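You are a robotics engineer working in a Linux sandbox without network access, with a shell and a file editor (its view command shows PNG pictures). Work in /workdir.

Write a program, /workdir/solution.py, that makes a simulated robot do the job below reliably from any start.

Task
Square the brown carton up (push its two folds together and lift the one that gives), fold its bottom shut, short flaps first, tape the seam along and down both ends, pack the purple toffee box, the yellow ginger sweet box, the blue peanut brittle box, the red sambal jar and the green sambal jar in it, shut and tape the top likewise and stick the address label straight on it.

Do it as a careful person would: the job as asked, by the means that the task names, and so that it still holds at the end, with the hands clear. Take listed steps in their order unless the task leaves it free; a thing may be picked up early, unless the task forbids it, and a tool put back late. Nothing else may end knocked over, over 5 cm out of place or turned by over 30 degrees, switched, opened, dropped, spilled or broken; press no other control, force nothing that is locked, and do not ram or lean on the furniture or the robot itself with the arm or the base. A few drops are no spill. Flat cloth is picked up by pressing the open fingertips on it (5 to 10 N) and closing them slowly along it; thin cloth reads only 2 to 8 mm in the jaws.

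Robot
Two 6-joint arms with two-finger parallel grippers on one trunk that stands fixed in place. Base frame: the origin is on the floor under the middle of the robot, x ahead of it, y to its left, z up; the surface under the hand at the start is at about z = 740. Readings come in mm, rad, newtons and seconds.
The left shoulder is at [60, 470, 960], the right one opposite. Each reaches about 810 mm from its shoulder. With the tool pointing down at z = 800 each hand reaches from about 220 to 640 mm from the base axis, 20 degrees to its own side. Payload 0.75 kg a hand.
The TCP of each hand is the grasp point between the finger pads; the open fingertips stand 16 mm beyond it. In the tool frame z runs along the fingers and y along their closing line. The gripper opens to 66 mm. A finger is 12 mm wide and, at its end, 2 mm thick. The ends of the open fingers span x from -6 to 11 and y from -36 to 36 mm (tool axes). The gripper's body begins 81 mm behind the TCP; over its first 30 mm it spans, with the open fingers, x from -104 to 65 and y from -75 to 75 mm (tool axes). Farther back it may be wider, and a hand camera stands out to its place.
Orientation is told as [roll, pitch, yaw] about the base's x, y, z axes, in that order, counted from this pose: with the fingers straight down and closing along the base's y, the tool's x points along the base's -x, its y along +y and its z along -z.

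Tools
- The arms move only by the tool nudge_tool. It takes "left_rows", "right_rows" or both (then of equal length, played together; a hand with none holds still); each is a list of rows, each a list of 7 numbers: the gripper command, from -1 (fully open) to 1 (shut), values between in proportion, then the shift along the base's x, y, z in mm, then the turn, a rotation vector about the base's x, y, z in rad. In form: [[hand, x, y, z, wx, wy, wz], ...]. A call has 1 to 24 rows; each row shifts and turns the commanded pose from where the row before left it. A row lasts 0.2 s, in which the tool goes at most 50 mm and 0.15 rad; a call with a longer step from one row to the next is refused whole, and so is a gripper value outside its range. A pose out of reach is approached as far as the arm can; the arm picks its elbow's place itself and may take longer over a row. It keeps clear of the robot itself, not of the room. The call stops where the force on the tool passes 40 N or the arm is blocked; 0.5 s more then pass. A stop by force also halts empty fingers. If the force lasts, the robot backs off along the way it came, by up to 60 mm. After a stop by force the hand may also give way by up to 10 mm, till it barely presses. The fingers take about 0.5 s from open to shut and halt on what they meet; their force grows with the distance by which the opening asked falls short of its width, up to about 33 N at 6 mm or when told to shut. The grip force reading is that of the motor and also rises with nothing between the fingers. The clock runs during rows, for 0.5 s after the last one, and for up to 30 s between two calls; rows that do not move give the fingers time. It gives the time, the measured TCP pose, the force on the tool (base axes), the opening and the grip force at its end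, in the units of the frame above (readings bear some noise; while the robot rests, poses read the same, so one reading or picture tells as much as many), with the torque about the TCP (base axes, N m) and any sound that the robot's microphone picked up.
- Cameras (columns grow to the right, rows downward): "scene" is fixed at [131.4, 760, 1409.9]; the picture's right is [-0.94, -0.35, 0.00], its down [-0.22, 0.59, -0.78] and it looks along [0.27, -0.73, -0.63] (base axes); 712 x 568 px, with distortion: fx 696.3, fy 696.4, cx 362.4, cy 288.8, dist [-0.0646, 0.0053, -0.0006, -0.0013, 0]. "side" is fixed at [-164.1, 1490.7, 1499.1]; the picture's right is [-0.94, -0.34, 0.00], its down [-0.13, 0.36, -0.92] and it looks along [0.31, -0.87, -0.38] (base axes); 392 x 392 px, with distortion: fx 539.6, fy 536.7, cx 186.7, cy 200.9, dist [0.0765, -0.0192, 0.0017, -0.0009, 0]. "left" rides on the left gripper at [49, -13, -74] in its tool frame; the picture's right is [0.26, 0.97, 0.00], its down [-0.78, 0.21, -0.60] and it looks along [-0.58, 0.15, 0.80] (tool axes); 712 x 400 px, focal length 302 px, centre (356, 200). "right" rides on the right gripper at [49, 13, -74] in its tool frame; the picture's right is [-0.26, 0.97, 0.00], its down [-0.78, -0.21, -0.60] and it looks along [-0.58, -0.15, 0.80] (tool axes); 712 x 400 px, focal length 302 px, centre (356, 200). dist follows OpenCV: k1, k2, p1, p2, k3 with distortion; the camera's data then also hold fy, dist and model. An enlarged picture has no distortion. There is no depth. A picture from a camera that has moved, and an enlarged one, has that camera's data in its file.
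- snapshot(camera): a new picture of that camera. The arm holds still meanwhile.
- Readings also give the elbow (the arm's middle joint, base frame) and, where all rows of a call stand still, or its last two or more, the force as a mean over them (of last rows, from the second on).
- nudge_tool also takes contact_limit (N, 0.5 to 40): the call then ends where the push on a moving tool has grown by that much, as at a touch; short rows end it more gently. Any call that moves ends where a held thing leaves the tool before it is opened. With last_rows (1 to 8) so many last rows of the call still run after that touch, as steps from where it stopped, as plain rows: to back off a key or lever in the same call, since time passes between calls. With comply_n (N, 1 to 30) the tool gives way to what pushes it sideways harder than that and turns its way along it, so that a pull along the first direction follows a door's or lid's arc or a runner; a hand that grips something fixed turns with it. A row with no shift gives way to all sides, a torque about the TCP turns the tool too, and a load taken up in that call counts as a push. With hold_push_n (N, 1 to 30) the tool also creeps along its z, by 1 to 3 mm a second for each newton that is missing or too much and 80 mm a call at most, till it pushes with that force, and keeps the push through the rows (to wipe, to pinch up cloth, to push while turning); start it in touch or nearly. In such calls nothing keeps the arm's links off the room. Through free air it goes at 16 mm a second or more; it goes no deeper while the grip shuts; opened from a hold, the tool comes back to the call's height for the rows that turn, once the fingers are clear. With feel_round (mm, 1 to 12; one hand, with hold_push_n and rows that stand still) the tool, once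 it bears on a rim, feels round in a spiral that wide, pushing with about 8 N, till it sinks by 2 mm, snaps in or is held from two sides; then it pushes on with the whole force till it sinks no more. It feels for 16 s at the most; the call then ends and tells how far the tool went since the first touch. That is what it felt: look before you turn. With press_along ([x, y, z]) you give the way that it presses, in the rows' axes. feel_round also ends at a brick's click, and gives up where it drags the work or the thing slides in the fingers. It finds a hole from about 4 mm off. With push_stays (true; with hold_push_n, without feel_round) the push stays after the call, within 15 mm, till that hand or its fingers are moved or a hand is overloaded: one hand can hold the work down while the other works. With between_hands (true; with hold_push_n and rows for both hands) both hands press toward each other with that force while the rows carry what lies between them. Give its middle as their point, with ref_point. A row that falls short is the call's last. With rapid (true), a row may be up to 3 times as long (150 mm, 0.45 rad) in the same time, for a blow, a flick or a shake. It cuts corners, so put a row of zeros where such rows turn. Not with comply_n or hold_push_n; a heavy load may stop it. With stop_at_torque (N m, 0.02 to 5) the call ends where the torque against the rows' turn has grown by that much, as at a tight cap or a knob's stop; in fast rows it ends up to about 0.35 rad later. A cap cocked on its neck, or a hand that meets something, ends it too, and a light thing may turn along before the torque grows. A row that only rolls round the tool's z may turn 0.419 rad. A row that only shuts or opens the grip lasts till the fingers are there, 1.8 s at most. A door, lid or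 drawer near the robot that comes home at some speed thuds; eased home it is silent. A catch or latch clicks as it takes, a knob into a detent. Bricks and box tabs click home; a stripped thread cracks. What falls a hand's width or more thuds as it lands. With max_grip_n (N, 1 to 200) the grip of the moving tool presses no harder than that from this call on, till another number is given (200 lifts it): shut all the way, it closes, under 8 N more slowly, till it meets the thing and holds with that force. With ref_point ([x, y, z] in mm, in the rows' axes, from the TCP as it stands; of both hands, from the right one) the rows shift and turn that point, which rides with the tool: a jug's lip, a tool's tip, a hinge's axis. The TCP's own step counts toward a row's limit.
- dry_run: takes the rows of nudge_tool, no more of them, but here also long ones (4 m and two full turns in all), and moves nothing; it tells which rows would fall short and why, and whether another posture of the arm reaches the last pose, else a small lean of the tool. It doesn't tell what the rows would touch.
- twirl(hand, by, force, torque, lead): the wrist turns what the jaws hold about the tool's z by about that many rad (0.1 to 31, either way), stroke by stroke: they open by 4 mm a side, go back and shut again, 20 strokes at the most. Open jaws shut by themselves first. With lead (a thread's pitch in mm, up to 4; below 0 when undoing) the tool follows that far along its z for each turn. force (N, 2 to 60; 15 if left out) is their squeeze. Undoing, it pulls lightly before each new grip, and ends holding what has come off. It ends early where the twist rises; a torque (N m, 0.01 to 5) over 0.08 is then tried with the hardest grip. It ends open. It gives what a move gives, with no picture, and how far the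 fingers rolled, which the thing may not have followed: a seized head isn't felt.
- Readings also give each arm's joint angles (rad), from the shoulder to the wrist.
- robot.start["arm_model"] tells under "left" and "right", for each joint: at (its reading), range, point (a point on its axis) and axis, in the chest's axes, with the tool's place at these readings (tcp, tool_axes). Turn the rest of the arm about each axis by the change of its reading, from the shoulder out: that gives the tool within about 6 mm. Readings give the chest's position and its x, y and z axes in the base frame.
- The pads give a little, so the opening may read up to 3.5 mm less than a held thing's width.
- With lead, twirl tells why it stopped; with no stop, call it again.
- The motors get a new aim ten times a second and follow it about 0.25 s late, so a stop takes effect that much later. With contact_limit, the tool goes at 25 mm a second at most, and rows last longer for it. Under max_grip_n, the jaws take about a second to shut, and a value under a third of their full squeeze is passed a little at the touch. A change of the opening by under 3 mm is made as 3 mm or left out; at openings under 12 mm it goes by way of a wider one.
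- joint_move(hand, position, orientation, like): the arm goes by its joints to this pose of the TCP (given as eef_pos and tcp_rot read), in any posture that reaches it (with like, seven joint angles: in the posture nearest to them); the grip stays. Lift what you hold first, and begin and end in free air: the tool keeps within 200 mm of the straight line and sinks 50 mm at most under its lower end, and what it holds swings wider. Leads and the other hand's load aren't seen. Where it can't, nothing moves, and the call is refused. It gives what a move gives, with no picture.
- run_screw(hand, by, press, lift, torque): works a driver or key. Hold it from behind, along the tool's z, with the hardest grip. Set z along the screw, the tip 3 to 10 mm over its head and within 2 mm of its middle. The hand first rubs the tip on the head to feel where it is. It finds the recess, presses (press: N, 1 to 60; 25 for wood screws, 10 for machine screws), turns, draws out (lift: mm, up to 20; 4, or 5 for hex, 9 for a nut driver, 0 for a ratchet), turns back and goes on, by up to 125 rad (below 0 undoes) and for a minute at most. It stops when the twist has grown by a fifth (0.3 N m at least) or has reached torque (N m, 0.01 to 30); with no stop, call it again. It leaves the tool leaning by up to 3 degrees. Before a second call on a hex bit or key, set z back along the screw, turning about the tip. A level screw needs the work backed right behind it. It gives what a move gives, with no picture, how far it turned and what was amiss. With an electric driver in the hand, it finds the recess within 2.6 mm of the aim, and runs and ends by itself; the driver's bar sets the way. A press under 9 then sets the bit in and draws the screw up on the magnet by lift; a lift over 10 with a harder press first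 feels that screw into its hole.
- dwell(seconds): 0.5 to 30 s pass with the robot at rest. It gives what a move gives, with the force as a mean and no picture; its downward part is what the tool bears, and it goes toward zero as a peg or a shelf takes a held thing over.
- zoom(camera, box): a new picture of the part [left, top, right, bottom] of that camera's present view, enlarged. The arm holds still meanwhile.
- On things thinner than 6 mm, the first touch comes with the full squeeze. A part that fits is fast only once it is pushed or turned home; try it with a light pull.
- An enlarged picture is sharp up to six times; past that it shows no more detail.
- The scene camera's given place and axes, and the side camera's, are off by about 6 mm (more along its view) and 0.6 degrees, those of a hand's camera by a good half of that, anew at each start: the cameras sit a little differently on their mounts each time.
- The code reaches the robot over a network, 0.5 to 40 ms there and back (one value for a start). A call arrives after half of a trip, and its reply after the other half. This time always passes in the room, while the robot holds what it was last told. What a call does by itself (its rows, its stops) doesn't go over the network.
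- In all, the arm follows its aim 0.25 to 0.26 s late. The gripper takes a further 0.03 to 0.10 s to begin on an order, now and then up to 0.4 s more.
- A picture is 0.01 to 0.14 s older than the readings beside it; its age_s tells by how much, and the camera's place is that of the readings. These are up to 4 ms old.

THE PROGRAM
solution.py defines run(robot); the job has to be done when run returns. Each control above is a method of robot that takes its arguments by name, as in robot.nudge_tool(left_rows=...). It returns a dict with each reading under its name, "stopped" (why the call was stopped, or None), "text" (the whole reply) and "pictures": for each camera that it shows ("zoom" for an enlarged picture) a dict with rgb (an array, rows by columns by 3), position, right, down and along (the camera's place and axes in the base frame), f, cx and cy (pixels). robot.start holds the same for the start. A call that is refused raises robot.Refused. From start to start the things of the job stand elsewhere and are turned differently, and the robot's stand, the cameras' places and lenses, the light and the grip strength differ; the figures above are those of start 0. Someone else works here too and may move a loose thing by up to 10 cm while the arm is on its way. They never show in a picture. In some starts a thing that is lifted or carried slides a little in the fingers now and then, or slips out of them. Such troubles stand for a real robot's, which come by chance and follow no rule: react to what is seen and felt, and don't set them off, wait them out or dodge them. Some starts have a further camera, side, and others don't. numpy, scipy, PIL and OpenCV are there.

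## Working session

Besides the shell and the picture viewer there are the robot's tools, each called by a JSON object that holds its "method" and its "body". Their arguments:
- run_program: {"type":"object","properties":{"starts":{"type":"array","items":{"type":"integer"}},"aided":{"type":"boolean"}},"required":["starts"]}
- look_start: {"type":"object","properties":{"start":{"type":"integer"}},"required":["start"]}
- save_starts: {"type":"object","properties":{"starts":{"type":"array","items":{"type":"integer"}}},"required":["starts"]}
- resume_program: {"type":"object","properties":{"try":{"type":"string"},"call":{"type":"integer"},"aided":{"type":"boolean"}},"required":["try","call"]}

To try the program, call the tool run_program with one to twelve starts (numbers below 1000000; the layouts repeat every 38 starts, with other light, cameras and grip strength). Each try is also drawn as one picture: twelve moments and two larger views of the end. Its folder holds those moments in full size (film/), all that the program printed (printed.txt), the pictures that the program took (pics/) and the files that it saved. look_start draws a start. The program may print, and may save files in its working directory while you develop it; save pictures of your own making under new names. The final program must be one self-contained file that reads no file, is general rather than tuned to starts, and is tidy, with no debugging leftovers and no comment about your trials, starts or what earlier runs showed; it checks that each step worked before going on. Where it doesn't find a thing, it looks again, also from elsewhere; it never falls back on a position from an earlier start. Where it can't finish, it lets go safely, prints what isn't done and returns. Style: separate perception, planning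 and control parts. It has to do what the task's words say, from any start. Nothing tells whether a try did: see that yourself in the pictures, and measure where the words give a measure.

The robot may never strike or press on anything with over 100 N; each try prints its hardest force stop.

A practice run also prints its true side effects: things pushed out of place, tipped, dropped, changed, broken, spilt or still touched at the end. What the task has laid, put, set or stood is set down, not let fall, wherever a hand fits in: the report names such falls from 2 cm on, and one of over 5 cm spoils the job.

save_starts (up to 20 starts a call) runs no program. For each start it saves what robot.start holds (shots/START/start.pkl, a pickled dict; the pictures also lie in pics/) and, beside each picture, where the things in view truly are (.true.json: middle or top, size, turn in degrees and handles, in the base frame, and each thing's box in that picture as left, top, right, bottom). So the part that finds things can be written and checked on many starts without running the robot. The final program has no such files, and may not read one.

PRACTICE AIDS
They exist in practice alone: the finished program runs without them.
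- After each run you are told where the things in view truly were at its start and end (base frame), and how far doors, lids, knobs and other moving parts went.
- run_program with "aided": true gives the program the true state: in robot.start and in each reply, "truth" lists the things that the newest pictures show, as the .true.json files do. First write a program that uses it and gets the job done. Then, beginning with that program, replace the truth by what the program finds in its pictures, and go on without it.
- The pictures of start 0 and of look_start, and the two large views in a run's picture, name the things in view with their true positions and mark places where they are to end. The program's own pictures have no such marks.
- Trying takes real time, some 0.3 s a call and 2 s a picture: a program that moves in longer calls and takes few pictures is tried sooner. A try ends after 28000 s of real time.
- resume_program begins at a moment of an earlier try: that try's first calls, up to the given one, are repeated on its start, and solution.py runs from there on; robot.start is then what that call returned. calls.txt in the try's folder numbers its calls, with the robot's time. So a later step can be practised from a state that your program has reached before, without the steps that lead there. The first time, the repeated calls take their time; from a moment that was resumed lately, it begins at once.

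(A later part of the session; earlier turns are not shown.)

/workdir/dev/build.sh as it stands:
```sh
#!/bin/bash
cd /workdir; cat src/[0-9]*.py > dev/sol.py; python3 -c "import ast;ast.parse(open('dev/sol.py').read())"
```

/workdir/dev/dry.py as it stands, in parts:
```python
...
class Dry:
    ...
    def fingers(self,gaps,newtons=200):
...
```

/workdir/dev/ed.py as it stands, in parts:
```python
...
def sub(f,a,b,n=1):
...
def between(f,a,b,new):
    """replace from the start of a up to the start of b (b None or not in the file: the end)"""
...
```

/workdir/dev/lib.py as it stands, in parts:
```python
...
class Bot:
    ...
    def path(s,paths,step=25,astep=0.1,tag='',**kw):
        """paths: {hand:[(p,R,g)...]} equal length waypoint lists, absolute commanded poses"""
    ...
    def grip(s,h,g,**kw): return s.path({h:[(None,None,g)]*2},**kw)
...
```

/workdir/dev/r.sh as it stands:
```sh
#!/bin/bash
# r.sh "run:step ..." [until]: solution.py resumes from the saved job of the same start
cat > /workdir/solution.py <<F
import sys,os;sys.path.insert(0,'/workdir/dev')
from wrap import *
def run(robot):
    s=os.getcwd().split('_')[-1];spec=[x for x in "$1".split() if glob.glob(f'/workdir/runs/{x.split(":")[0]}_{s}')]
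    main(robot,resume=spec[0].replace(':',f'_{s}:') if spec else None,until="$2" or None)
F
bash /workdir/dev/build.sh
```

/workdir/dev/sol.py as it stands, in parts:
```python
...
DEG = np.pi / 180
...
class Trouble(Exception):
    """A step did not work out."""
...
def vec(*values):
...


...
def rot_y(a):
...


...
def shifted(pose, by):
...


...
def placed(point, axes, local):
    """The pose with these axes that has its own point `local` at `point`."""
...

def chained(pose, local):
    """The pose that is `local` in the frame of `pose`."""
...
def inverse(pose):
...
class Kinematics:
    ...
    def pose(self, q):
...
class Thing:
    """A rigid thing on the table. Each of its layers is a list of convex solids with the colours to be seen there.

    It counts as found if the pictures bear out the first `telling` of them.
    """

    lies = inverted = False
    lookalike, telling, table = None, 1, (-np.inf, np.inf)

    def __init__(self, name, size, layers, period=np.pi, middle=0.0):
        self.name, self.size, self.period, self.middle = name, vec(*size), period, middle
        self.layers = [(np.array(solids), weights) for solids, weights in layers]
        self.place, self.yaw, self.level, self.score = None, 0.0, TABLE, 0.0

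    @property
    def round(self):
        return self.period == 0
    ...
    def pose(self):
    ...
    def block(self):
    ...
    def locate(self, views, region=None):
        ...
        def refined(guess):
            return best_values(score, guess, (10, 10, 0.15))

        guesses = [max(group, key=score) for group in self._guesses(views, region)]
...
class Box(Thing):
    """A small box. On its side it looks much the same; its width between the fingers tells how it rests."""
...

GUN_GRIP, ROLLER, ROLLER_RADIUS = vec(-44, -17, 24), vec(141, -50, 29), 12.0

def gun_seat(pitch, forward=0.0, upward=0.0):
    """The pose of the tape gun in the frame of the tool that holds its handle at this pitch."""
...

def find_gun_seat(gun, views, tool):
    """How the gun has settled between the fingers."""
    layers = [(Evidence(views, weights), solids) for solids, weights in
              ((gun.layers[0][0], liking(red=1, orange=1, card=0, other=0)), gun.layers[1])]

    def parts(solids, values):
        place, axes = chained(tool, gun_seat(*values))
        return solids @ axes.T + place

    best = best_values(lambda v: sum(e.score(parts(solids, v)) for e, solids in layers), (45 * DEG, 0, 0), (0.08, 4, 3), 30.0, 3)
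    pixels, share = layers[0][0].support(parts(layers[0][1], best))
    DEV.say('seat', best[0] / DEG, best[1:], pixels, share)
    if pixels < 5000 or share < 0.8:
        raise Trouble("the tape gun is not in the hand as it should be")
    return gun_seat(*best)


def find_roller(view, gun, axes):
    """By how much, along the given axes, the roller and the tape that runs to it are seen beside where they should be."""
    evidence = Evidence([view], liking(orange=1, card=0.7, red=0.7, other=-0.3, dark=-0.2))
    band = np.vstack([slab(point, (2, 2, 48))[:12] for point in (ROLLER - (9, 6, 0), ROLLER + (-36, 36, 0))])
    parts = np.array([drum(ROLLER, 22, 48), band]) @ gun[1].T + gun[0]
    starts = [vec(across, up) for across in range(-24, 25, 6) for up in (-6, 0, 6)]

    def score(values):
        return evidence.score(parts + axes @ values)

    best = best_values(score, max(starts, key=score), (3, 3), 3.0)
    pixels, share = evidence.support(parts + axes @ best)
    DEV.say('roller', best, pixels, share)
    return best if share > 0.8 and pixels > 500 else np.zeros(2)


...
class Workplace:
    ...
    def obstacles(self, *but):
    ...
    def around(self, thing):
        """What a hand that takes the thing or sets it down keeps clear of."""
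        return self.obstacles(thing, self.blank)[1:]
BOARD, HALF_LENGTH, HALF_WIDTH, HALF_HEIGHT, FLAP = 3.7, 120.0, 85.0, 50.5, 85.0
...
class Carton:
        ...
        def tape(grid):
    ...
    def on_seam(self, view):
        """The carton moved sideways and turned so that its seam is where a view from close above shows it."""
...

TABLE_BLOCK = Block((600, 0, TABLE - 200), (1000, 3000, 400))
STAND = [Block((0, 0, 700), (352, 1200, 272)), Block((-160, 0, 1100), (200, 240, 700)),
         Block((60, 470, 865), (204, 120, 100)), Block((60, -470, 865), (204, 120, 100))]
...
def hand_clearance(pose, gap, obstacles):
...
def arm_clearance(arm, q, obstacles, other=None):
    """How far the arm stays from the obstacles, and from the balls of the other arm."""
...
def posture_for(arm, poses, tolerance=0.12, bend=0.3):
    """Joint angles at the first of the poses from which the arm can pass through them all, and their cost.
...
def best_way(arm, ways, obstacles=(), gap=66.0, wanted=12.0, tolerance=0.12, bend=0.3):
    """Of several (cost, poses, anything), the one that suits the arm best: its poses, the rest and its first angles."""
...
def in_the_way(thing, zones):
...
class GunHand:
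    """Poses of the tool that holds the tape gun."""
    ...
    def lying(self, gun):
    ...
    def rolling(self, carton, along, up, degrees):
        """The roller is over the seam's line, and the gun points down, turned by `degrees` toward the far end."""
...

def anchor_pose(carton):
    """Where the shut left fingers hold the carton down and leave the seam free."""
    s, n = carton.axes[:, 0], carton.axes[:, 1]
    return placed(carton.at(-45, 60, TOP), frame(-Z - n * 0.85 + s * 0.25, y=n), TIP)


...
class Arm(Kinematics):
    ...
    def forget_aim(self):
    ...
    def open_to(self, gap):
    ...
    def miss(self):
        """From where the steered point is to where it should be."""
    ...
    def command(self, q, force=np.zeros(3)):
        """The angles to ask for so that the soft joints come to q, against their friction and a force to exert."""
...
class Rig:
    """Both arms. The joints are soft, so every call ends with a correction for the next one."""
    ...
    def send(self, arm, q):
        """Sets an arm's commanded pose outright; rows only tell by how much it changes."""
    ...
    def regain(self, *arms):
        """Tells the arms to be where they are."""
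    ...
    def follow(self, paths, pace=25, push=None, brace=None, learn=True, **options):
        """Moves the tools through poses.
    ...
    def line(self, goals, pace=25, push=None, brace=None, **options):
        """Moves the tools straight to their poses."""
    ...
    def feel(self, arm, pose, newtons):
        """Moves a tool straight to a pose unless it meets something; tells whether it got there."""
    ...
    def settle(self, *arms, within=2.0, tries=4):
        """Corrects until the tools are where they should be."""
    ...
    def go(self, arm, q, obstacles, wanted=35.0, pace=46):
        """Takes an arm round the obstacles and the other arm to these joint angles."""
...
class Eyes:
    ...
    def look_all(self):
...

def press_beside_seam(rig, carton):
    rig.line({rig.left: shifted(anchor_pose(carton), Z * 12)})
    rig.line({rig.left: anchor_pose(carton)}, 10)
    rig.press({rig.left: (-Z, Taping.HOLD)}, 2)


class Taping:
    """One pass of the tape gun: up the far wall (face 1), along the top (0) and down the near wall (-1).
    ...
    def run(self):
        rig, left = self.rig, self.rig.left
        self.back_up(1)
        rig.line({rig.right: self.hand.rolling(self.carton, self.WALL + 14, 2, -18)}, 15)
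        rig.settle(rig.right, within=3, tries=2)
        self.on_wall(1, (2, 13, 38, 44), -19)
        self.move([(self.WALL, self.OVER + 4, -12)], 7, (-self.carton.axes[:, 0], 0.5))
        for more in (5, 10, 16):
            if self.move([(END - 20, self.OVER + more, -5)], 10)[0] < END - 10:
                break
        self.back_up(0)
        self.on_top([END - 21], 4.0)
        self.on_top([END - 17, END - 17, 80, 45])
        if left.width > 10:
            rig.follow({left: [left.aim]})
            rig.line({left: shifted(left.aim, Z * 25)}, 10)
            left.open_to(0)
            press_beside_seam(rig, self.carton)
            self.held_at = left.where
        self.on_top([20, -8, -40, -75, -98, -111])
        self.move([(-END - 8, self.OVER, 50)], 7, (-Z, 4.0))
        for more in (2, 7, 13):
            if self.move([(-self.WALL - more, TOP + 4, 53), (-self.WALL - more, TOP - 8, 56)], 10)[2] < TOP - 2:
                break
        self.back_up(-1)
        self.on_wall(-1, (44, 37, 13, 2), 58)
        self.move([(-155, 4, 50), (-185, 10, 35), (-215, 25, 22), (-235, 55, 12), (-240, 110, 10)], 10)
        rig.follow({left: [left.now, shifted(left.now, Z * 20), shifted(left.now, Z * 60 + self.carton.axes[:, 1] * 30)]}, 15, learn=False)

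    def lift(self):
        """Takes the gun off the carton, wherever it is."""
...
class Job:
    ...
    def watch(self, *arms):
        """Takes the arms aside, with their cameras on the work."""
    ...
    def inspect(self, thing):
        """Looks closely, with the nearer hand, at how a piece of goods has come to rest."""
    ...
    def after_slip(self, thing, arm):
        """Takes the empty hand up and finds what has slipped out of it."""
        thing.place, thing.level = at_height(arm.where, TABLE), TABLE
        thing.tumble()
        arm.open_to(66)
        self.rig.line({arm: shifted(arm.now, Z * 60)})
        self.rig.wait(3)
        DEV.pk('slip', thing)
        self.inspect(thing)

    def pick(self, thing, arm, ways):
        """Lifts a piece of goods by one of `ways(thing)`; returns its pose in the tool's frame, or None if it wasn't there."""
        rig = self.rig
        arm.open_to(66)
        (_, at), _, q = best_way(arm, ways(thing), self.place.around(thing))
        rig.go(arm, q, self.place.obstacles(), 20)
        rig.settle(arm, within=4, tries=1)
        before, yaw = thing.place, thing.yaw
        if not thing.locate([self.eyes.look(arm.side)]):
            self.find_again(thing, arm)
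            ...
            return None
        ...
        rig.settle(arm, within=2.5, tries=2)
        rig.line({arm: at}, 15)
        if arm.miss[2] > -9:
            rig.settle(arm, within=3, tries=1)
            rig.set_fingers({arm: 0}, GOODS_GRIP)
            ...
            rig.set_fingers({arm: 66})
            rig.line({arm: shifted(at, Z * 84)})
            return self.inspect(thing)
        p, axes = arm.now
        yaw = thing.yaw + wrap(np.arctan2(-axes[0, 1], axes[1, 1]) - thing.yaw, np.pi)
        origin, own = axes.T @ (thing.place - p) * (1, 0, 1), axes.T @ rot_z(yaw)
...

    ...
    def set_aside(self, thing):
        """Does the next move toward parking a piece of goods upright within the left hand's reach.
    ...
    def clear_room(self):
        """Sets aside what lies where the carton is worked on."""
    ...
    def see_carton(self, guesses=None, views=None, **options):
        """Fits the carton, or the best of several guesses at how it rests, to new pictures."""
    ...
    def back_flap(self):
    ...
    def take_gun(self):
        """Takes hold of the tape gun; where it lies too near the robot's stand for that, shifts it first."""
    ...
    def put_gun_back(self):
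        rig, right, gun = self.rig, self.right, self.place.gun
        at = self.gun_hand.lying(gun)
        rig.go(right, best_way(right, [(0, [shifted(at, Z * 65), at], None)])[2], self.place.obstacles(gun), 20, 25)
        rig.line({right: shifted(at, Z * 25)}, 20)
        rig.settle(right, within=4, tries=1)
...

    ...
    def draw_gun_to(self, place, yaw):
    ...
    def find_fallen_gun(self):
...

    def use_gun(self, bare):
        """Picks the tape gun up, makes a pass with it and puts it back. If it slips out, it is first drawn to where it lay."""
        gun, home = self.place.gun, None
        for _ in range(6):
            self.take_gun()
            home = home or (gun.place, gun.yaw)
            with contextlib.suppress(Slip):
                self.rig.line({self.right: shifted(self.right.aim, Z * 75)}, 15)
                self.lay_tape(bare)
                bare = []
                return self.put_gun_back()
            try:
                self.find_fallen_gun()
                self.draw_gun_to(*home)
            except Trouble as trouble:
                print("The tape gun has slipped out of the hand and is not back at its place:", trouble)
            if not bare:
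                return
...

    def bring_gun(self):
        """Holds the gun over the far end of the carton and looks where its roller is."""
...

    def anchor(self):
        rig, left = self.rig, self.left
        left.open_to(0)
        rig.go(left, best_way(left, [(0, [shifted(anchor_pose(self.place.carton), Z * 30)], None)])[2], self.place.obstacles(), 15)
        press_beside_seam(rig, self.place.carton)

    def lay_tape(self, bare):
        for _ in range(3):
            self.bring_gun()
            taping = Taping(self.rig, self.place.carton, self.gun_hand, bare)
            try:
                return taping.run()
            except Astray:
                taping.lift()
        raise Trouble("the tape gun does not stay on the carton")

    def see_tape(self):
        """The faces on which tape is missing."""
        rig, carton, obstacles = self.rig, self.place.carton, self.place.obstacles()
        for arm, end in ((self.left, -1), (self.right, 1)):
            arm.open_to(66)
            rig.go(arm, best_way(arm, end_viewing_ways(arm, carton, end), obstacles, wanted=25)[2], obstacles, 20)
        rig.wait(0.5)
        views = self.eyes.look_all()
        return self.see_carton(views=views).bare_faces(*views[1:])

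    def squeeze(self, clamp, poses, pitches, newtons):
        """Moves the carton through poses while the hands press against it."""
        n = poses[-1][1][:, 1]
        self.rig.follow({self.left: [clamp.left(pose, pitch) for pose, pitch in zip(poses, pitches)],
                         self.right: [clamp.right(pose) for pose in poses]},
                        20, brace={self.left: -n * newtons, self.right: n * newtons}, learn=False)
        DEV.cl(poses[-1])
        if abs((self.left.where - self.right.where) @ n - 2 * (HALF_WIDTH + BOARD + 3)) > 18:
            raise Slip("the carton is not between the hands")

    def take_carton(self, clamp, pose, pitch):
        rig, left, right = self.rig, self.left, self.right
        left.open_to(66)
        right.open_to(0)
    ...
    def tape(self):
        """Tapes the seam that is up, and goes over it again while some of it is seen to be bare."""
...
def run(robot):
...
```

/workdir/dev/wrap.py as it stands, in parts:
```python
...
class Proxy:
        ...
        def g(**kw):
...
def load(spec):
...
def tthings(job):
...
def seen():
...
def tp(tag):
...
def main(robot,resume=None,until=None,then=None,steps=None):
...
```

```bash
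cd /workdir/dev; cat > /tmp/e.py <<'E'
from ed import *
# taping: anchor astride the seam
sub('44','''def press_beside_seam(rig, carton):
    rig.line({rig.left: shifted(anchor_pose(carton), Z * 12)})
    rig.line({rig.left: anchor_pose(carton)}, 10)
''','''def hold_down(rig, pose):
    rig.line({rig.left: shifted(pose, Z * 12)})
    rig.line({rig.left: pose}, 10)
''')
sub('44','press_beside_seam(rig, self.carton)','hold_down(rig, beside_seam(self.carton))')
sub('32','def anchor_pose(carton):','def beside_seam(carton):')
between('56','    def bring_gun(self):','    def see_tape(self):','''    def anchor(self):
        """Sets the left hand astride the seam, from where its camera can see the roller."""
        rig, left, hand = self.rig, self.left, self.back_flap()
        at = hand.pose(90, lean=0)
        rig.follow({left: [left.now, shifted(left.now, Z * 25)]}, 10, learn=False)
        left.open_to(hand.gap)
        rig.go(left, best_way(left, [(0, [shifted(at, Z * 30), at], None)])[2], self.place.obstacles(), 15)
        hold_down(rig, at)

    def bring_gun(self):
        """Holds the gun over the far end of the carton and looks where its roller is; tells whether the grip is sound."""
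        rig, right, gun, carton = self.rig, self.right, self.place.gun, self.place.carton
        start = GunHand(right, gun_seat(46 * DEG)).rolling(carton, 175, 80, -18)
        rig.go(right, best_way(right, [(0, [start], None)], tolerance=0.5)[2], self.place.obstacles(gun), 20, 25)
        if self.left.width < 10:
            self.anchor()
        rig.settle(right, within=5, tries=1)
        views = self.eyes.look_all()
        pitch, forward, upward = find_gun_seat(gun, views, right.now)
        seat = gun_seat(pitch, forward, upward)
        carton = self.place.carton = self.see_carton(views=views).on_seam(views[1])
        self.gun_hand = GunHand(right, pivoted(seat, find_roller(views[1], chained(right.now, seat), carton.axes[:, 1:])))
        DEV.seen()
        DEV.tp('bring')
        return 28 * DEG < pitch < 58 * DEG and abs(forward) < 22 and abs(upward) < 16

    def lay_tape(self, bare):
        """Tells whether a pass could be made to its end with the present grip."""
        for passes_left in (2, 1, 0):
            if not self.bring_gun() or not passes_left:
                return False
            taping = Taping(self.rig, self.place.carton, self.gun_hand, bare)
            try:
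                taping.run()
                return True
            except Astray:
                taping.lift()

''')
between('56','    def use_gun(self, bare):','    def anchor(self):','''    def use_gun(self, bare):
        """Picks the tape gun up, makes a pass with it and puts it back. If it slips out, it is drawn to where it lay."""
        gun, home, done = self.place.gun, None, False
        for _ in range(7):
            self.take_gun()
            home = home or (gun.place, gun.yaw)
            try:
                self.rig.line({self.right: shifted(self.right.aim, Z * 75)}, 15)
                done = self.lay_tape(bare)
                self.put_gun_back()
            except Slip:
                self.recover_gun(home)
            if done:
                return
        raise Trouble("the tape gun does not stay firmly in the hand")

''')
sub('56','''    def use_gun(self, bare):''','''    def recover_gun(self, home):
        try:
            self.find_fallen_gun()
            self.draw_gun_to(*home)
        except Trouble as trouble:
            print("The tape gun has slipped out of the hand and is not back at its place:", trouble)

    def use_gun(self, bare):''')
sub('22','''def find_gun_seat(gun, views, tool):
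    """How the gun has settled between the fingers."""''','''def pivoted(seat, aside):
    """The seat of a gun that has pivoted between the fingers until its roller lies this far aside; its weight adds a little."""
    return chained(seat, placed(ROLLER - Z * aside, rot_y(aside / 195 + 1.8 * DEG), ROLLER))


def find_gun_seat(gun, views, tool):
    """How the gun has settled between the fingers: its pitch, and how far forward and upward it is held."""''')
sub('22','''    return gun_seat(*best)
''','''    return best
''')
sub('22','''    """By how much, along the given axes, the roller and the tape that runs to it are seen beside where they should be."""''',
 '''    """By how much, along the first of the two axes, the roller and the tape that runs to it are seen beside where they should be."""''')
sub('22','''    return best if share > 0.8 and pixels > 500 else np.zeros(2)''','''    return best[0] if share > 0.8 and pixels > 500 else USUAL_ASIDE''')
sub('22','''GUN_GRIP, ROLLER, ROLLER_RADIUS = vec(-44, -17, 24), vec(141, -50, 29), 12.0''','''GUN_GRIP, ROLLER, ROLLER_RADIUS, USUAL_ASIDE = vec(-44, -17, 24), vec(141, -50, 29), 12.0, 7.0''')
# goods: feel the way down, and keep a wider berth after a miss
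sub('22','''    lookalike, telling, table = None, 1, (-np.inf, np.inf)
''','''    lookalike, telling, table, berth = None, 1, (-np.inf, np.inf), 0.0
''')
sub('22','''        """What a hand that takes the thing or sets it down keeps clear of."""
        return self.obstacles(thing, self.blank)[1:]''','''        """What a hand that takes the thing or sets it down keeps clear of; the berth widens with each grasp that fails."""
        return [Padded(other, thing.berth * (other not in STAND)) for other in self.obstacles(thing, self.blank)[1:]]''')
sub('30','''TABLE_BLOCK = ''','''class Padded:
    """An obstacle with a margin round it."""

    def __init__(self, obstacle, margin):
        self.obstacle, self.margin = obstacle, margin

    def distance(self, points):
        return self.obstacle.distance(points) - self.margin


TABLE_BLOCK = ''')
sub('50','''        rig.line({arm: at}, 15)
        if arm.miss[2] > -9:
''','''        if rig.feel(arm, at, 22) and arm.miss[2] > -9:
''')
sub('50','''            rig.line({arm: shifted(at, Z * 84)})
            return self.inspect(thing)
        p, axes = arm.now
''','''            rig.line({arm: shifted(at, Z * 84)})
            return self.after_miss(thing)
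        (p, axes), thing.berth = arm.now, 0.0
''')
sub('50','''    def pick(self, thing, arm, ways):''','''    def after_miss(self, thing):
        """Looks again at a thing that the fingers did not get round, and at its neighbours."""
        thing.berth += 8
        for other in [other for other in self.place.goods if in_the_way(other, [thing.block()]) < 50]:
            self.inspect(other)

    def pick(self, thing, arm, ways):''')
sub('50','''        self.inspect(thing)
        self.watch(rig.other(arm))
        (_, on, nearer)''','''        thing.berth = 0.0
        self.inspect(thing)
        self.watch(rig.other(arm))
        (_, on, nearer)''')
E
PYTHONPATH=.:$PYTHONPATH python3 /tmp/e.py; cd ..; bash dev/r.sh "" clear_room; cd dev; python3 -c "import sol"; grep -n "around(" ../src/* | cut -c1-170
```

```text
../src/22_models.py:373:    def around(self, thing):
../src/30_planning.py:266:    places, obstacles = sorted(places, key=lambda entry: entry[0]), place.around(thing)
../src/50_job.py:142:        (_, at), _, q = best_way(arm, ways(thing), self.place.around(thing))
../src/50_job.py:175:        (_, at), (point, yaw), q = best_way(arm, ways, self.place.around(thing), tolerance=0.02)
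../src/50_job.py:192:        (_, on, nearer), _, q = best_way(arm, drawing_ways(arm, thing), self.place.around(thing), 0)
../src/50_job.py:214:            if can_reach(arm, ways(thing), place.around(thing)):
../src/60_pack.py:20:        if thing.lies or thing.inverted or not can_reach(left, ways(thing), place.around(thing)):
```

{"method": "run_program", "body": {"starts": [92], "aided": true}}

```text
start 92: the program ran to its end; ended at 177 s after 108 calls; force stops 0; side effects: none; picture: runs/141_start92/film.png
truly, at the start (base frame, mm): brown carton middle [381.0, 31.0, 742.0], turned -105.0 degrees; purple toffee box middle [433.0, 294.0, 756.0], turned -61.0 degrees; brown carton inside top [338.0, 43.0, 828.0], turned -105.0 degrees; yellow ginger sweet box middle [314.0, 312.0, 755.0], turned 5.0 degrees; blue peanut brittle box middle [551.0, 180.0, 757.0], turned -35.0 degrees; red sambal jar middle [319.0, 220.0, 770.0], turned 2.0 degrees; green sambal jar middle [249.0, 423.0, 770.0], turned 65.0 degrees; address label middle [662.0, -294.0, 815.0], turned -115.0 degrees; brown carton back wall middle [336.0, -133.0, 752.0], turned to 178.0 degrees (shut 90.0, open 0.0); brown carton back bottom flap middle [246.0, -108.0, 752.0], turned to 0.0 degrees (shut 90.0, open 0.0); brown carton left wall middle [391.0, 65.0, 749.0], turned to 2.0 degrees (shut 90.0, open 0.0); brown carton right wall middle [327.0, -167.0, 745.0], turned to 2.0 degrees (shut 90.0, open 0.0); brown carton back top flap middle [427.0, -158.0, 752.0], turned to 0.0 degrees (shut 90.0, open 0.0); brown carton front bottom flap middle [291.0, 56.0, 742.0], turned to 0.0 degrees (shut 90.0, open 0.0); brown carton left bottom flap middle [304.0, 89.0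, 749.0], turned to 0.0 degrees (shut 90.0, open 0.0); brown carton front top flap middle [472.0, 6.0, 742.0], turned to 0.0 degrees (shut 90.0, open 0.0)
truly, at the end (base frame, mm): purple toffee box middle [483.0, 399.0, 756.0], turned 1.0 degrees; brown carton inside top [338.0, 43.0, 828.0], turned -105.0 degrees; yellow ginger sweet box middle [348.0, 401.0, 755.0], turned 0.0 degrees; blue peanut brittle box middle [529.0, 519.0, 757.0], turned -91.0 degrees; red sambal jar middle [257.0, 327.0, 770.0], turned -43.0 degrees; green sambal jar middle [249.0, 423.0, 770.0], turned 65.0 degrees; address label middle [662.0, -294.0, 815.0], turned -115.0 degrees; red tape gun middle [402.0, -448.0, 769.0], turned 19.0 degrees; brown carton right top flap middle [413.0, -190.0, 745.0], turned to -0.0 degrees (shut 90.0, open 0.0); brown carton right wall middle [327.0, -167.0, 745.0], turned to 2.0 degrees (shut 90.0, open 0.0); brown carton back top flap middle [427.0, -158.0, 752.0], turned to 0.0 degrees (shut 90.0, open 0.0); brown carton back wall middle [336.0, -133.0, 752.0], turned to 178.0 degrees (shut 90.0, open 0.0); brown carton right bottom flap middle [240.0, -142.0, 745.0], turned to -0.0 degrees (shut 90.0, open 0.0)
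truly, parts that move: brown carton back wall turns from 90 (shut) to 0 (open) degrees: 178 at the start, 178 to 178 on the way, 178 at the end; brown carton back bottom flap turns from 90 (shut) to 0 (open) degrees: 0 at the start, 0 to 0 on the way, 0 at the end; brown carton left wall turns from 90 (shut) to 0 (open) degrees: 2 at the start, 2 to 2 on the way, 2 at the end; brown carton right wall turns from 90 (shut) to 0 (open) degrees: 2 at the start, 2 to 2 on the way, 2 at the end; brown carton back top flap turns from 90 (shut) to 0 (open) degrees: 0 at the start, 0 to 0 on the way, 0 at the end; brown carton front bottom flap turns from 90 (shut) to 0 (open) degrees: 0 at the start, 0 to 0 on the way, 0 at the end; brown carton left bottom flap turns from 90 (shut) to 0 (open) degrees: 0 at the start, 0 to 0 on the way, 0 at the end; brown carton front top flap turns from 90 (shut) to 0 (open) degrees: 0 at the start, 0 to 0 on the way, 0 at the end
```

```bash
cd /workdir; cat runs/141_start92/log.txt | cut -c1-220; diff <(head -75 runs/133_start92/calls.txt) <(head -75 runs/141_start92/calls.txt) | head -30
```

```text
   gunfound (47822, 0.93)
   label [ 660.5 -292.9  740. ] 64.69 (18187, 1.0)
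   work [375. -70. 740.] [ 180. -710.] [870. 620.]
== survey call 59 sim 90 real 133 T[381, 31, 742] -105/0 w2~,2 B 0~ -0~ 0~ 0~ T 0~ -0 0 0
== clear_room call 108 sim 177 real 235 T[381, 31, 742] -105/0 w2~,2 B 0~ -0 0~ 0~ T 0~ -0 0~ 0
2c2
< 2 1.6 s joint_move
---
> 2 1.5 s joint_move
9,10c9,10
< 9 11.0 s nudge_tool
< 10 12.0 s dwell
---
> 9 10.9 s nudge_tool
> 10 11.9 s dwell
14,15c14,15
< 14 15.7 s dwell
< 15 15.7 s snapshot
---
> 14 15.8 s dwell
> 15 15.8 s snapshot
17,73c17,75
< 17 15.8 s snapshot
< 18 19.9 s nudge_tool
< 19 20.9 s dwell
< 20 20.9 s snapshot
< 21 21.0 s snapshot
< 22 23.6 s nudge_tool
< 23 24.7 s dwell
< 24 24.7 s snapshot
< 25 24.8 s snapshot
< 26 27.2 s nudge_tool
< 27 28.2 s dwell
< 28 28.2 s snapshot
< 29 28.3 s snapshot
```

```bash
cd /workdir; sed -n 56,73p runs/133_start92/calls.txt | tr '\n' ';'; ls runs/133_start92/pics | tail -8; cat runs/133_start92/printed.txt | head; ls runs/135*; ls /tmp/cal_*
```

```text
56 88.4 s nudge_tool;57 89.4 s dwell;58 89.5 s snapshot;59 89.5 s snapshot;60 93.1 s nudge_tool;61 98.6 s nudge_tool;62 102.7 s nudge_tool;63 102.7 s snapshot;64 104.0 s nudge_tool;65 105.5 s nudge_tool;66 106.3 s joint_move;67 107.0 s joint_move;68 107.8 s joint_move;69 110.1 s nudge_tool;70 110.9 s joint_move;71 113.2 s nudge_tool;72 116.2 s nudge_tool;73 117.4 s nudge_tool;063_right.json
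063_right.png
067_right.json
067_right.png
068_scene.json
068_scene.png
073_left.json
073_left.png
Stopped: an arm could not go on: stopped in row 4 (left hand): the force on the tool passed its limit at 44 N (the readings are from after the stop); the commanded pose is now the measured one
Not done: clear the place of work; square the carton up; stand it bottom up; fold the bottom shut; tape the bottom; turn the carton over; pack the goods; bring the carton within reach of both hands; fold the top shut; tape the top; stick the label on
runs/135_start88:
calls.txt
film
film.png
log.txt
pics
printed.txt
rec.pkl
solution.py
st_bring_back.pkl
st_clear_room.pkl
st_label.pkl
st_pack.pkl
st_shut_bottom.pkl
st_shut_top.pkl
st_square_up.pkl
st_stand_up.pkl
st_survey.pkl
st_tape.pkl
st_tape_top.pkl
st_turn_over.pkl

runs/135_start97:
calls.txt
film
film.png
log.txt
pics
printed.txt
rec.pkl
solution.py
st_bring_back.pkl
st_clear_room.pkl
st_label.pkl
st_pack.pkl
st_shut_bottom.pkl
st_shut_top.pkl
st_square_up.pkl
st_stand_up.pkl
st_survey.pkl
st_tape.pkl
st_tape_top.pkl
st_turn_over.pkl
/tmp/cal_130_start83.pkl
/tmp/cal_133_start88.pkl
/tmp/cal_133_start92.pkl
/tmp/cal_133_start97.pkl
```

```bash
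cd /workdir; cat >> dev/wrap.py <<'E'
def recal(job,run):
    job.eyes.errors,job.eyes.gains=pickle.load(open(f'/tmp/cal_{run}.pkl','rb'))
    for a in job.rig.arms: a.zero=job.eyes.errors[a.side][6:]
E
python3 -c "
import pickle;d=pickle.load(open('/tmp/cal_133_start92.pkl','rb'));print(type(d),len(d),[type(x) for x in d])"
cat > solution.py <<'E'
import sys,os;sys.path.insert(0,'/workdir/dev')
from wrap import *
def then(job):
    recal(job,'133_start92');job.rig.regain(*job.rig.arms)
    y=job.place.piece['yellow'];loc=Box.locate;first=[1]
    def once(s,*a,**k):
        if s is y and first: first.clear();return True
        return loc(s,*a,**k)
    Box.locate=once
    am=Job.after_miss
    def miss(s,t): print('MISS',t.name,t.berth,s.left.where,s.left.force);am(s,t)
    Job.after_miss=miss
    job.set_aside(y);print(tthings(job));job.clear_room();print(tthings(job))
def run(robot): main(robot,resume='141_start92:survey',steps=[],then=then)
E
grep -n "^class Box\|^class Jar" src/22*
```

```text
<class 'tuple'> 2 [<class 'dict'>, <class 'dict'>]
127:class Box(Thing):
150:class Jar(Thing):
```

{"method": "resume_program", "body": {"try": "133_start92", "call": 64, "aided": true}}

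```text
start 92: the program ran to its end; ended at 191 s after 67 calls; force stops 0; side effects: none; picture: runs/142_start92/film.png
truly, at the start (base frame, mm): brown carton middle [381.0, 31.0, 742.0], turned -105.0 degrees; purple toffee box middle [433.0, 294.0, 756.0], turned -61.0 degrees; brown carton inside top [338.0, 43.0, 828.0], turned -105.0 degrees; yellow ginger sweet box middle [314.0, 312.0, 755.0], turned 5.0 degrees; blue peanut brittle box middle [551.0, 180.0, 757.0], turned -35.0 degrees; red sambal jar middle [319.0, 220.0, 770.0], turned 2.0 degrees; green sambal jar middle [249.0, 423.0, 770.0], turned 65.0 degrees; address label middle [662.0, -294.0, 815.0], turned -115.0 degrees; brown carton back wall middle [336.0, -133.0, 752.0], turned to 178.0 degrees (shut 90.0, open 0.0); brown carton back bottom flap middle [246.0, -108.0, 752.0], turned to 0.0 degrees (shut 90.0, open 0.0); brown carton left wall middle [391.0, 65.0, 749.0], turned to 2.0 degrees (shut 90.0, open 0.0); brown carton right wall middle [327.0, -167.0, 745.0], turned to 2.0 degrees (shut 90.0, open 0.0); brown carton back top flap middle [427.0, -158.0, 752.0], turned to 0.0 degrees (shut 90.0, open 0.0); brown carton front bottom flap middle [291.0, 56.0, 742.0], turned to 0.0 degrees (shut 90.0, open 0.0); brown carton left bottom flap middle [304.0, 89.0, 749.0], turned to 0.0 degrees (shut 90.0, open 0.0); brown carton front top flap middle [472.0, 6.0, 742.0], turned to 0.0 degrees (shut 90.0, open 0.0)
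truly, at the end (base frame, mm): purple toffee box middle [438.0, 400.0, 756.0], turned -1.0 degrees; brown carton inside top [338.0, 43.0, 828.0], turned -105.0 degrees; yellow ginger sweet box middle [269.0, 352.0, 755.0], turned 4.0 degrees; blue peanut brittle box middle [542.0, 488.0, 757.0], turned 0.0 degrees; red sambal jar middle [335.0, 475.0, 770.0], turned -43.0 degrees; green sambal jar middle [249.0, 423.0, 770.0], turned 65.0 degrees; address label middle [662.0, -294.0, 815.0], turned -115.0 degrees; red tape gun middle [402.0, -448.0, 769.0], turned 19.0 degrees; brown carton right top flap middle [413.0, -190.0, 745.0], turned to -0.0 degrees (shut 90.0, open 0.0); brown carton right wall middle [327.0, -167.0, 745.0], turned to 2.0 degrees (shut 90.0, open 0.0); brown carton back top flap middle [427.0, -158.0, 752.0], turned to 0.0 degrees (shut 90.0, open 0.0); brown carton back wall middle [336.0, -133.0, 752.0], turned to 178.0 degrees (shut 90.0, open 0.0); brown carton right bottom flap middle [240.0, -142.0, 745.0], turned to -0.0 degrees (shut 90.0, open 0.0)
truly, parts that move: brown carton back wall turns from 90 (shut) to 0 (open) degrees: 178 at the start, 178 to 178 on the way, 178 at the end; brown carton back bottom flap turns from 90 (shut) to 0 (open) degrees: 0 at the start, 0 to 0 on the way, 0 at the end; brown carton left wall turns from 90 (shut) to 0 (open) degrees: 2 at the start, 2 to 2 on the way, 2 at the end; brown carton right wall turns from 90 (shut) to 0 (open) degrees: 2 at the start, 2 to 2 on the way, 2 at the end; brown carton back top flap turns from 90 (shut) to 0 (open) degrees: 0 at the start, 0 to 0 on the way, 0 at the end; brown carton front bottom flap turns from 90 (shut) to 0 (open) degrees: 0 at the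 start, 0 to 0 on the way, 0 at the end; brown carton left bottom flap turns from 90 (shut) to 0 (open) degrees: 0 at the start, 0 to 0 on the way, 0 at the end; brown carton front top flap turns from 90 (shut) to 0 (open) degrees: 0 at the start, 0 to 0 on the way, 0 at the end
```

```bash
cd /workdir; cat runs/142*/log.txt | cut -c1-220
```

```text
  LAG right 320
  [66] stopped in row 2 (left hand): the force on the tool changed by as much as was asked; the commanded pose now lies on the row's line, as far along as the tool got 
MISS yellow ginger sweet box 0.0 [314.  311.8 832.1] [ 0.  -0.3 -1.2]
  seen purple toffee box (array([429.4, 293.9, 740. ]), array([105.,  48.,  32.]), -61) [433.0, 294.0, 756.0] -61.0 0 True
  seen yellow ginger sweet box (array([264.9, 351.9, 740. ]), array([85., 50., 30.]), 5) [269.0, 352.0, 755.0] 4.0 0 True
   outlines [(6466, array([316., 218., 740.]), 0, array([6572.,    1.])), (5352, array([313., 209., 740.]), 79, array([6276. ,    0.9]))]
   base 1.45 221.23 1.98
  seen red sambal jar (array([317.2, 221.2, 740. ]), array([51., 51., 60.]), 0) [319.0, 220.0, 770.0] 2.0 0 True
 purp[429 294][-4 -0] yell[265 352][-4 -0] blue[548 181][-3  1] red [317 221][-2  1] gree[245 423][-4 -0] brow[357 -49][-2  2]
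 purp[435 400][-3  0] yell[265 352][-4 -0] blue[540 490][-2  2] red [330 475][-5  0] gree[245 423][-4 -0] brow[357 -49][-2  2]
== then 126
```

```bash
cd /workdir; sed -n 268,280p runs/133_start97/calls.txt | tr '\n' ';'; cat runs/136*/solution.py | head -30; cat > solution.py <<'E'
import sys,os;sys.path.insert(0,'/workdir/dev')
from wrap import *
def then(job):
    recal(job,'133_start97');rig,left,right=job.rig,job.left,job.right
    left.forget_aim();rig.send(left,left.command(left.q,-Z*17))
    right.open_to(0);right.forget_aim();job.gun_hand=GunHand(right,gun_seat(46*DEG));rig.regain(right)
    job.gun_home=job.place.gun.place,job.place.gun.yaw
    tg=Job.take_gun;first=[1]
    def take(s):
        if first: return first.clear()
        tg(s)
    Job.take_gun=take
    rig.line({right:shifted(right.aim,-Z*0)});line=Rig.line
    job.tape()
def run(robot): main(robot,resume='135_start97:shut_bottom',steps=[],then=then)
E
```

```text
268 406.3 s nudge_tool;269 411.7 s nudge_tool;270 415.0 s nudge_tool;271 415.0 s snapshot;272 415.1 s snapshot;273 415.1 s snapshot;274 416.3 s nudge_tool;275 418.6 s nudge_tool;276 420.2 s nudge_tool;277 421.3 s nudge_tool;278 422.4 s nudge_tool;279 423.3 s nudge_tool;280 426.9 s nudge_tool;import sys,os;sys.path.insert(0,'/workdir/dev')
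from wrap import *
def run(robot):
    print(robot.start['text'][:700])
    o=robot.snapshot(camera='scene')
    for t in o.get('truth',[]):
        if 'gun' in t['name'] or t['name']=='brown carton': print(t)
    robot.zoom(camera='scene',box=[310,250,520,440]);robot.snapshot(camera='right')
    if 'side' in robot.start['pictures']: robot.snapshot(camera='side')
```

{"method": "resume_program", "body": {"try": "133_start97", "call": 273, "aided": true}}

```text
start 97: the program ran to its end; ended at 438 s after 20 calls; force stops 0; side effects: none; picture: runs/143_start97/film.png
truly, at the start (base frame, mm): brown carton middle [391.0, 25.0, 742.0], turned -96.0 degrees; purple toffee box middle [360.0, 397.0, 756.0], turned 92.0 degrees; brown carton inside top [347.0, 30.0, 828.0], turned -96.0 degrees; yellow ginger sweet box middle [511.0, 232.0, 755.0], turned -31.0 degrees; blue peanut brittle box middle [316.0, 254.0, 757.0], turned -123.0 degrees; red sambal jar middle [414.0, 215.0, 770.0], turned 174.0 degrees; green sambal jar middle [211.0, 415.0, 770.0], turned -169.0 degrees; address label middle [585.0, -250.0, 815.0], turned -90.0 degrees; brown carton back wall middle [374.0, -144.0, 752.0], turned to 178.0 degrees (shut 90.0, open 0.0); brown carton back bottom flap middle [281.0, -134.0, 752.0], turned to 0.0 degrees (shut 90.0, open 0.0); brown carton left wall middle [395.0, 60.0, 749.0], turned to 2.0 degrees (shut 90.0, open 0.0); brown carton front bottom flap middle [298.0, 35.0, 742.0], turned to 0.0 degrees (shut 90.0, open 0.0); brown carton left bottom flap middle [306.0, 69.0, 749.0], turned to 0.0 degrees (shut 90.0, open 0.0); brown carton back top flap middle [467.0, -154.0, 752.0], turned to 0.0 degrees (shut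 90.0, open 0.0); brown carton front top flap middle [485.0, 15.0, 742.0], turned to 0.0 degrees (shut 90.0, open 0.0); brown carton left top flap middle [485.0, 51.0, 749.0], turned to 0.0 degrees (shut 90.0, open 0.0)
truly, at the end (base frame, mm): brown carton middle [284.0, -83.0, 876.0], turned -32.0 degrees; purple toffee box middle [441.0, 407.0, 756.0], turned 1.0 degrees; brown carton inside top [329.0, -9.0, 921.0], turned -32.0 degrees; yellow ginger sweet box middle [529.0, 511.0, 755.0], turned 91.0 degrees; blue peanut brittle box middle [319.0, 466.0, 757.0], turned -89.0 degrees; red sambal jar middle [276.0, 330.0, 770.0], turned 84.0 degrees; green sambal jar middle [211.0, 415.0, 770.0], turned -169.0 degrees; address label middle [585.0, -250.0, 815.0], turned -90.0 degrees; brown carton back bottom flap middle [359.0, 34.0, 953.0], turned to 53.2 degrees (shut 90.0, open 0.0); brown carton back wall middle [377.0, 63.0, 876.0], turned to 91.1 degrees (shut 90.0, open 0.0); brown carton front bottom flap middle [302.0, -54.0, 953.0], turned to 53.3 degrees (shut 90.0, open 0.0); brown carton right bottom flap middle [398.0, -51.0, 924.0], turned to 88.3 degrees (shut 90.0, open 0.0); brown carton left bottom flap middle [263.0, 31.0, 923.0], turned to 90.2 degrees (shut 90.0, open 0.0); brown carton right wall middle [434.0, -74.0, 876.0], turned to 88.9 degrees (shut 90.0, open 0.0); brown carton left wall middle [227.0, 54.0, 876.0], turned to 88.9 degrees (shut 90.0, open 0.0); label feeder middle [611.0, -250.0, 777.0], turned -90.0 degrees
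truly, parts that move: brown carton back wall turns from 90 (shut) to 0 (open) degrees: 178 at the start, 45 to 178 on the way, 91.1 at the end; brown carton back bottom flap turns from 90 (shut) to 0 (open) degrees: 0 at the start, -2.6 to 90.3 on the way, 53.2 at the end; brown carton left wall turns from 90 (shut) to 0 (open) degrees: 2 at the start, 2 to 135 on the way, 88.9 at the end; brown carton front bottom flap turns from 90 (shut) to 0 (open) degrees: 0 at the start, -1.7 to 90.3 on the way, 53.3 at the end; brown carton left bottom flap turns from 90 (shut) to 0 (open) degrees: 0 at the start, 0 to 149.4 on the way, 90.2 at the end; brown carton back top flap turns from 90 (shut) to 0 (open) degrees: 0 at the start, -2.6 to 2 on the way, -0.2 at the end; brown carton front top flap turns from 90 (shut) to 0 (open) degrees: 0 at the start, -0.3 to 8.8 on the way, 8.2 at the end; brown carton left top flap turns from 90 (shut) to 0 (open) degrees: 0 at the start, 0 to 0 on the way, -0 at the end
```

```bash
cd /workdir; cat runs/143*/log.txt | cut -c1-170
```

```text
  LAG right 254
   seat 40.87 [ 2.9 34.6] 52251.0 0.92
   M[345 -31 876] yaw-36 cor90 up[90 90 90 90] lo[0 0 0 0] sh1.00 | T[299, -98, 876] -36/90 w89,88~ B 90 90 90 90 T -0 0~ 8~ 2~
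   seam -1.5 -0.23 0.44
   roller [6.8 7.6] 1797.2 0.98
   M[344 -32 876] yaw-37 cor90 up[90 90 90 90] lo[0 0 0 0] sh0.00 | T[299, -98, 876] -36/90 w89,88~ B 90 90 90 90 T -0 0~ 8~ 2~
  bring R[178  27  78]m[1 2 2] f [1.7 1.3 1.2] true[174  26  80] ax[1 3] t-19 w22 T[299, -98, 876] -36/90 
FAIL Trouble('no way for the hand to get there') @ then:14 > tape:2856 > use_gun:2579 > put_gun_back:2515 > best_way:1124
== fail 315
T[299, -98, 876] -36/90 w89,88~ B 90 90 90 90 T -0 0~ 8~ 2~
  [323]  heard: thud
gave up
```

```bash
cd /workdir/dev; cat > /tmp/a.py <<'E'
from wrap import *
job,n,T=load('143_start97:fail');g=job.place.gun;r=job.right
print(g.place,g.yaw/DEG,T['red tape gun']['centre'])
for p,f,u in((40,0,0),(47,0,3),(41,3,34),(27,0,30),(6,0,30),(58,0,10),(65,0,20)):
  o=[]
  for dx in (0,15,30,45,60):
    at=shifted(chained(g.pose,inverse(gun_seat(p*DEG,f,u))),X*dx)
    try: best_way(r,[(0,[shifted(at,Z*65),at],None)]);ok=1
    except Trouble: ok=0
    q=posture_for(r,[shifted(at,Z*65),at])[0]
    o.append((ok,round(hand_clearance(at,23,STAND)),None if q is None else round(arm_clearance(r,q,STAND))))
  print(p,f,u,o)
E
PYTHONPATH=.:$PYTHONPATH python3 /tmp/a.py; grep -n "gun\|seat" ../runs/135_start97/log.txt | head -12
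```

```text
[ 367.6 -377.   740. ] 1.4984626097840432 [586.0, -158.0, 1073.0]
40 0 0 [(0, -21, -4), (1, -6, 7), (1, 9, 18), (1, 24, 31), (1, 39, 44)]
47 0 3 [(0, -24, -15), (0, -9, -5), (1, 6, 8), (1, 21, 23), (1, 36, 37)]
41 3 34 [(1, -19, -2), (1, -4, 12), (1, 11, 27), (1, 26, 41), (1, 41, 56)]
27 0 30 [(1, 2, 8), (1, 13, 22), (1, 26, 36), (1, 39, 51), (1, 54, 65)]
6 0 30 [(1, 37, 50), (1, 52, 65), (1, 67, 80), (1, 82, 93), (1, 97, 107)]
58 0 10 [(0, -35, -25), (0, -27, -15), (0, -13, -5), (1, 1, 7), (1, 15, 21)]
65 0 20 [(0, -36, -28), (0, -35, -28), (0, -24, -19), (0, -11, -7), (1, 0, 7)]
1:   gunfound (54987, 0.95)
75:   gunfound (20313, 0.96)
76:   gun 21.7 [ 1.  -1.   1.3]
77:   gunfound (27109, 0.96)
78:   gun 21.7 [-0.1  1.7 -0.1]
79:   seat 47.57 [-2.7  4.5] 48834.0 0.93
187:   gunfound (28021, 0.96)
188:   gun 21.7 [-0.8 -1.6 -1. ]
189:   seat 49.64 [-3.3  1.6] 47001.0 0.92
223:   gunfound (20297, 0.96)
224:   gun 21.7 [ 0.4 -0.2  1.1]
```

```bash
cd /workdir/dev; cat > /tmp/e.py <<'E'
from ed import *
sub('56','''        at = self.gun_hand.lying(gun)
        rig.go(right, best_way(right, [(0, [shifted(at, Z * 65), at], None)])[2], self.place.obstacles(gun), 20, 25)
''','''        ways = [(ahead / 10, [shifted(self.gun_hand.lying(gun), vec(ahead, 0, up)) for up in (65, 0)], gun.place + X * ahead)
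                for ahead in (0, 15, 30)]
        (_, at), gun.place, q = best_way(right, ways)
        rig.go(right, q, self.place.obstacles(gun), 20, 25)
''')
E
PYTHONPATH=.:$PYTHONPATH python3 /tmp/e.py; cd ..; bash dev/build.sh; sed -i 's/^    tg=Job.take_gun;/    job.place.gun.place=job.place.gun.place+X*37\n    tg=Job.take_gun;/' solution.py; cat solution.py | head -12
```

```text
import sys,os;sys.path.insert(0,'/workdir/dev')
from wrap import *
def then(job):
    recal(job,'133_start97');rig,left,right=job.rig,job.left,job.right
    left.forget_aim();rig.send(left,left.command(left.q,-Z*17))
    right.open_to(0);right.forget_aim();job.gun_hand=GunHand(right,gun_seat(46*DEG));rig.regain(right)
    job.gun_home=job.place.gun.place,job.place.gun.yaw
    job.place.gun.place=job.place.gun.place+X*37
    tg=Job.take_gun;first=[1]
    def take(s):
        if first: return first.clear()
        tg(s)
```

{"method": "resume_program", "body": {"try": "133_start97", "call": 273, "aided": true}}

```text
start 97: the program ran to its end; ended at 554 s after 118 calls; force stops 1, the hardest at 48 N; side effects: none; picture: runs/144_start97/film.png
truly, at the start (base frame, mm): brown carton middle [391.0, 25.0, 742.0], turned -96.0 degrees; purple toffee box middle [360.0, 397.0, 756.0], turned 92.0 degrees; brown carton inside top [347.0, 30.0, 828.0], turned -96.0 degrees; yellow ginger sweet box middle [511.0, 232.0, 755.0], turned -31.0 degrees; blue peanut brittle box middle [316.0, 254.0, 757.0], turned -123.0 degrees; red sambal jar middle [414.0, 215.0, 770.0], turned 174.0 degrees; green sambal jar middle [211.0, 415.0, 770.0], turned -169.0 degrees; address label middle [585.0, -250.0, 815.0], turned -90.0 degrees; brown carton back wall middle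 [374.0, -144.0, 752.0], turned to 178.0 degrees (shut 90.0, open 0.0); brown carton back bottom flap middle [281.0, -134.0, 752.0], turned to 0.0 degrees (shut 90.0, open 0.0); brown carton left wall middle [395.0, 60.0, 749.0], turned to 2.0 degrees (shut 90.0, open 0.0); brown carton front bottom flap middle [298.0, 35.0, 742.0], turned to 0.0 degrees (shut 90.0, open 0.0); brown carton left bottom flap middle [306.0, 69.0, 749.0], turned to 0.0 degrees (shut 90.0, open 0.0); brown carton back top flap middle [467.0, -154.0, 752.0], turned to 0.0 degrees (shut 90.0, open 0.0); brown carton front top flap middle [485.0, 15.0, 742.0], turned to 0.0 degrees (shut 90.0, open 0.0); brown carton left top flap middle [485.0, 51.0, 749.0], turned to 0.0 degrees (shut 90.0, open 0.0)
truly, at the end (base frame, mm): brown carton middle [301.0, -94.0, 876.0], turned -36.0 degrees; purple toffee box middle [441.0, 407.0, 756.0], turned 1.0 degrees; brown carton inside top [352.0, -23.0, 921.0], turned -36.0 degrees; yellow ginger sweet box middle [529.0, 511.0, 755.0], turned 91.0 degrees; blue peanut brittle box middle [319.0, 466.0, 757.0], turned -89.0 degrees; red sambal jar middle [276.0, 330.0, 770.0], turned 84.0 degrees; green sambal jar middle [211.0, 415.0, 770.0], turned -169.0 degrees; address label middle [585.0, -250.0, 815.0], turned -90.0 degrees; red tape gun middle [419.0, -373.0, 769.0], turned 0.0 degrees; brown carton right bottom flap middle [418.0, -70.0, 923.0], turned to 90.2 degrees (shut 90.0, open 0.0); brown carton front bottom flap middle [326.0, -59.0, 927.0], turned to 90.2 degrees (shut 90.0, open 0.0); brown carton right wall middle [452.0, -96.0, 876.0], turned to 88.5 degrees (shut 90.0, open 0.0); brown carton back wall middle [406.0, 45.0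, 876.0], turned to 91.5 degrees (shut 90.0, open 0.0); brown carton back bottom flap middle [380.0, 10.0, 927.0], turned to 90.3 degrees (shut 90.0, open 0.0); brown carton left bottom flap middle [289.0, 21.0, 923.0], turned to 90.4 degrees (shut 90.0, open 0.0); brown carton left wall middle [255.0, 47.0, 876.0], turned to 88.5 degrees (shut 90.0, open 0.0)
truly, parts that move: brown carton back wall turns from 90 (shut) to 0 (open) degrees: 178 at the start, 91.4 to 178 on the way, 91.5 at the end; brown carton back bottom flap turns from 90 (shut) to 0 (open) degrees: 0 at the start, 0 to 90.3 on the way, 90.3 at the end; brown carton left wall turns from 90 (shut) to 0 (open) degrees: 2 at the start, 2 to 88.6 on the way, 88.5 at the end; brown carton front bottom flap turns from 90 (shut) to 0 (open) degrees: 0 at the start, 0 to 90.3 on the way, 90.2 at the end; brown carton left bottom flap turns from 90 (shut) to 0 (open) degrees: 0 at the start, 0 to 90.4 on the way, 90.4 at the end; brown carton back top flap turns from 90 (shut) to 0 (open) degrees: 0 at the start, 0 to 0.7 on the way, 0.6 at the end; brown carton front top flap turns from 90 (shut) to 0 (open) degrees: 0 at the start, 0 to 0 on the way, 0 at the end; brown carton left top flap turns from 90 (shut) to 0 (open) degrees: 0 at the start, 0 to 0 on the way, -0 at the end
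```

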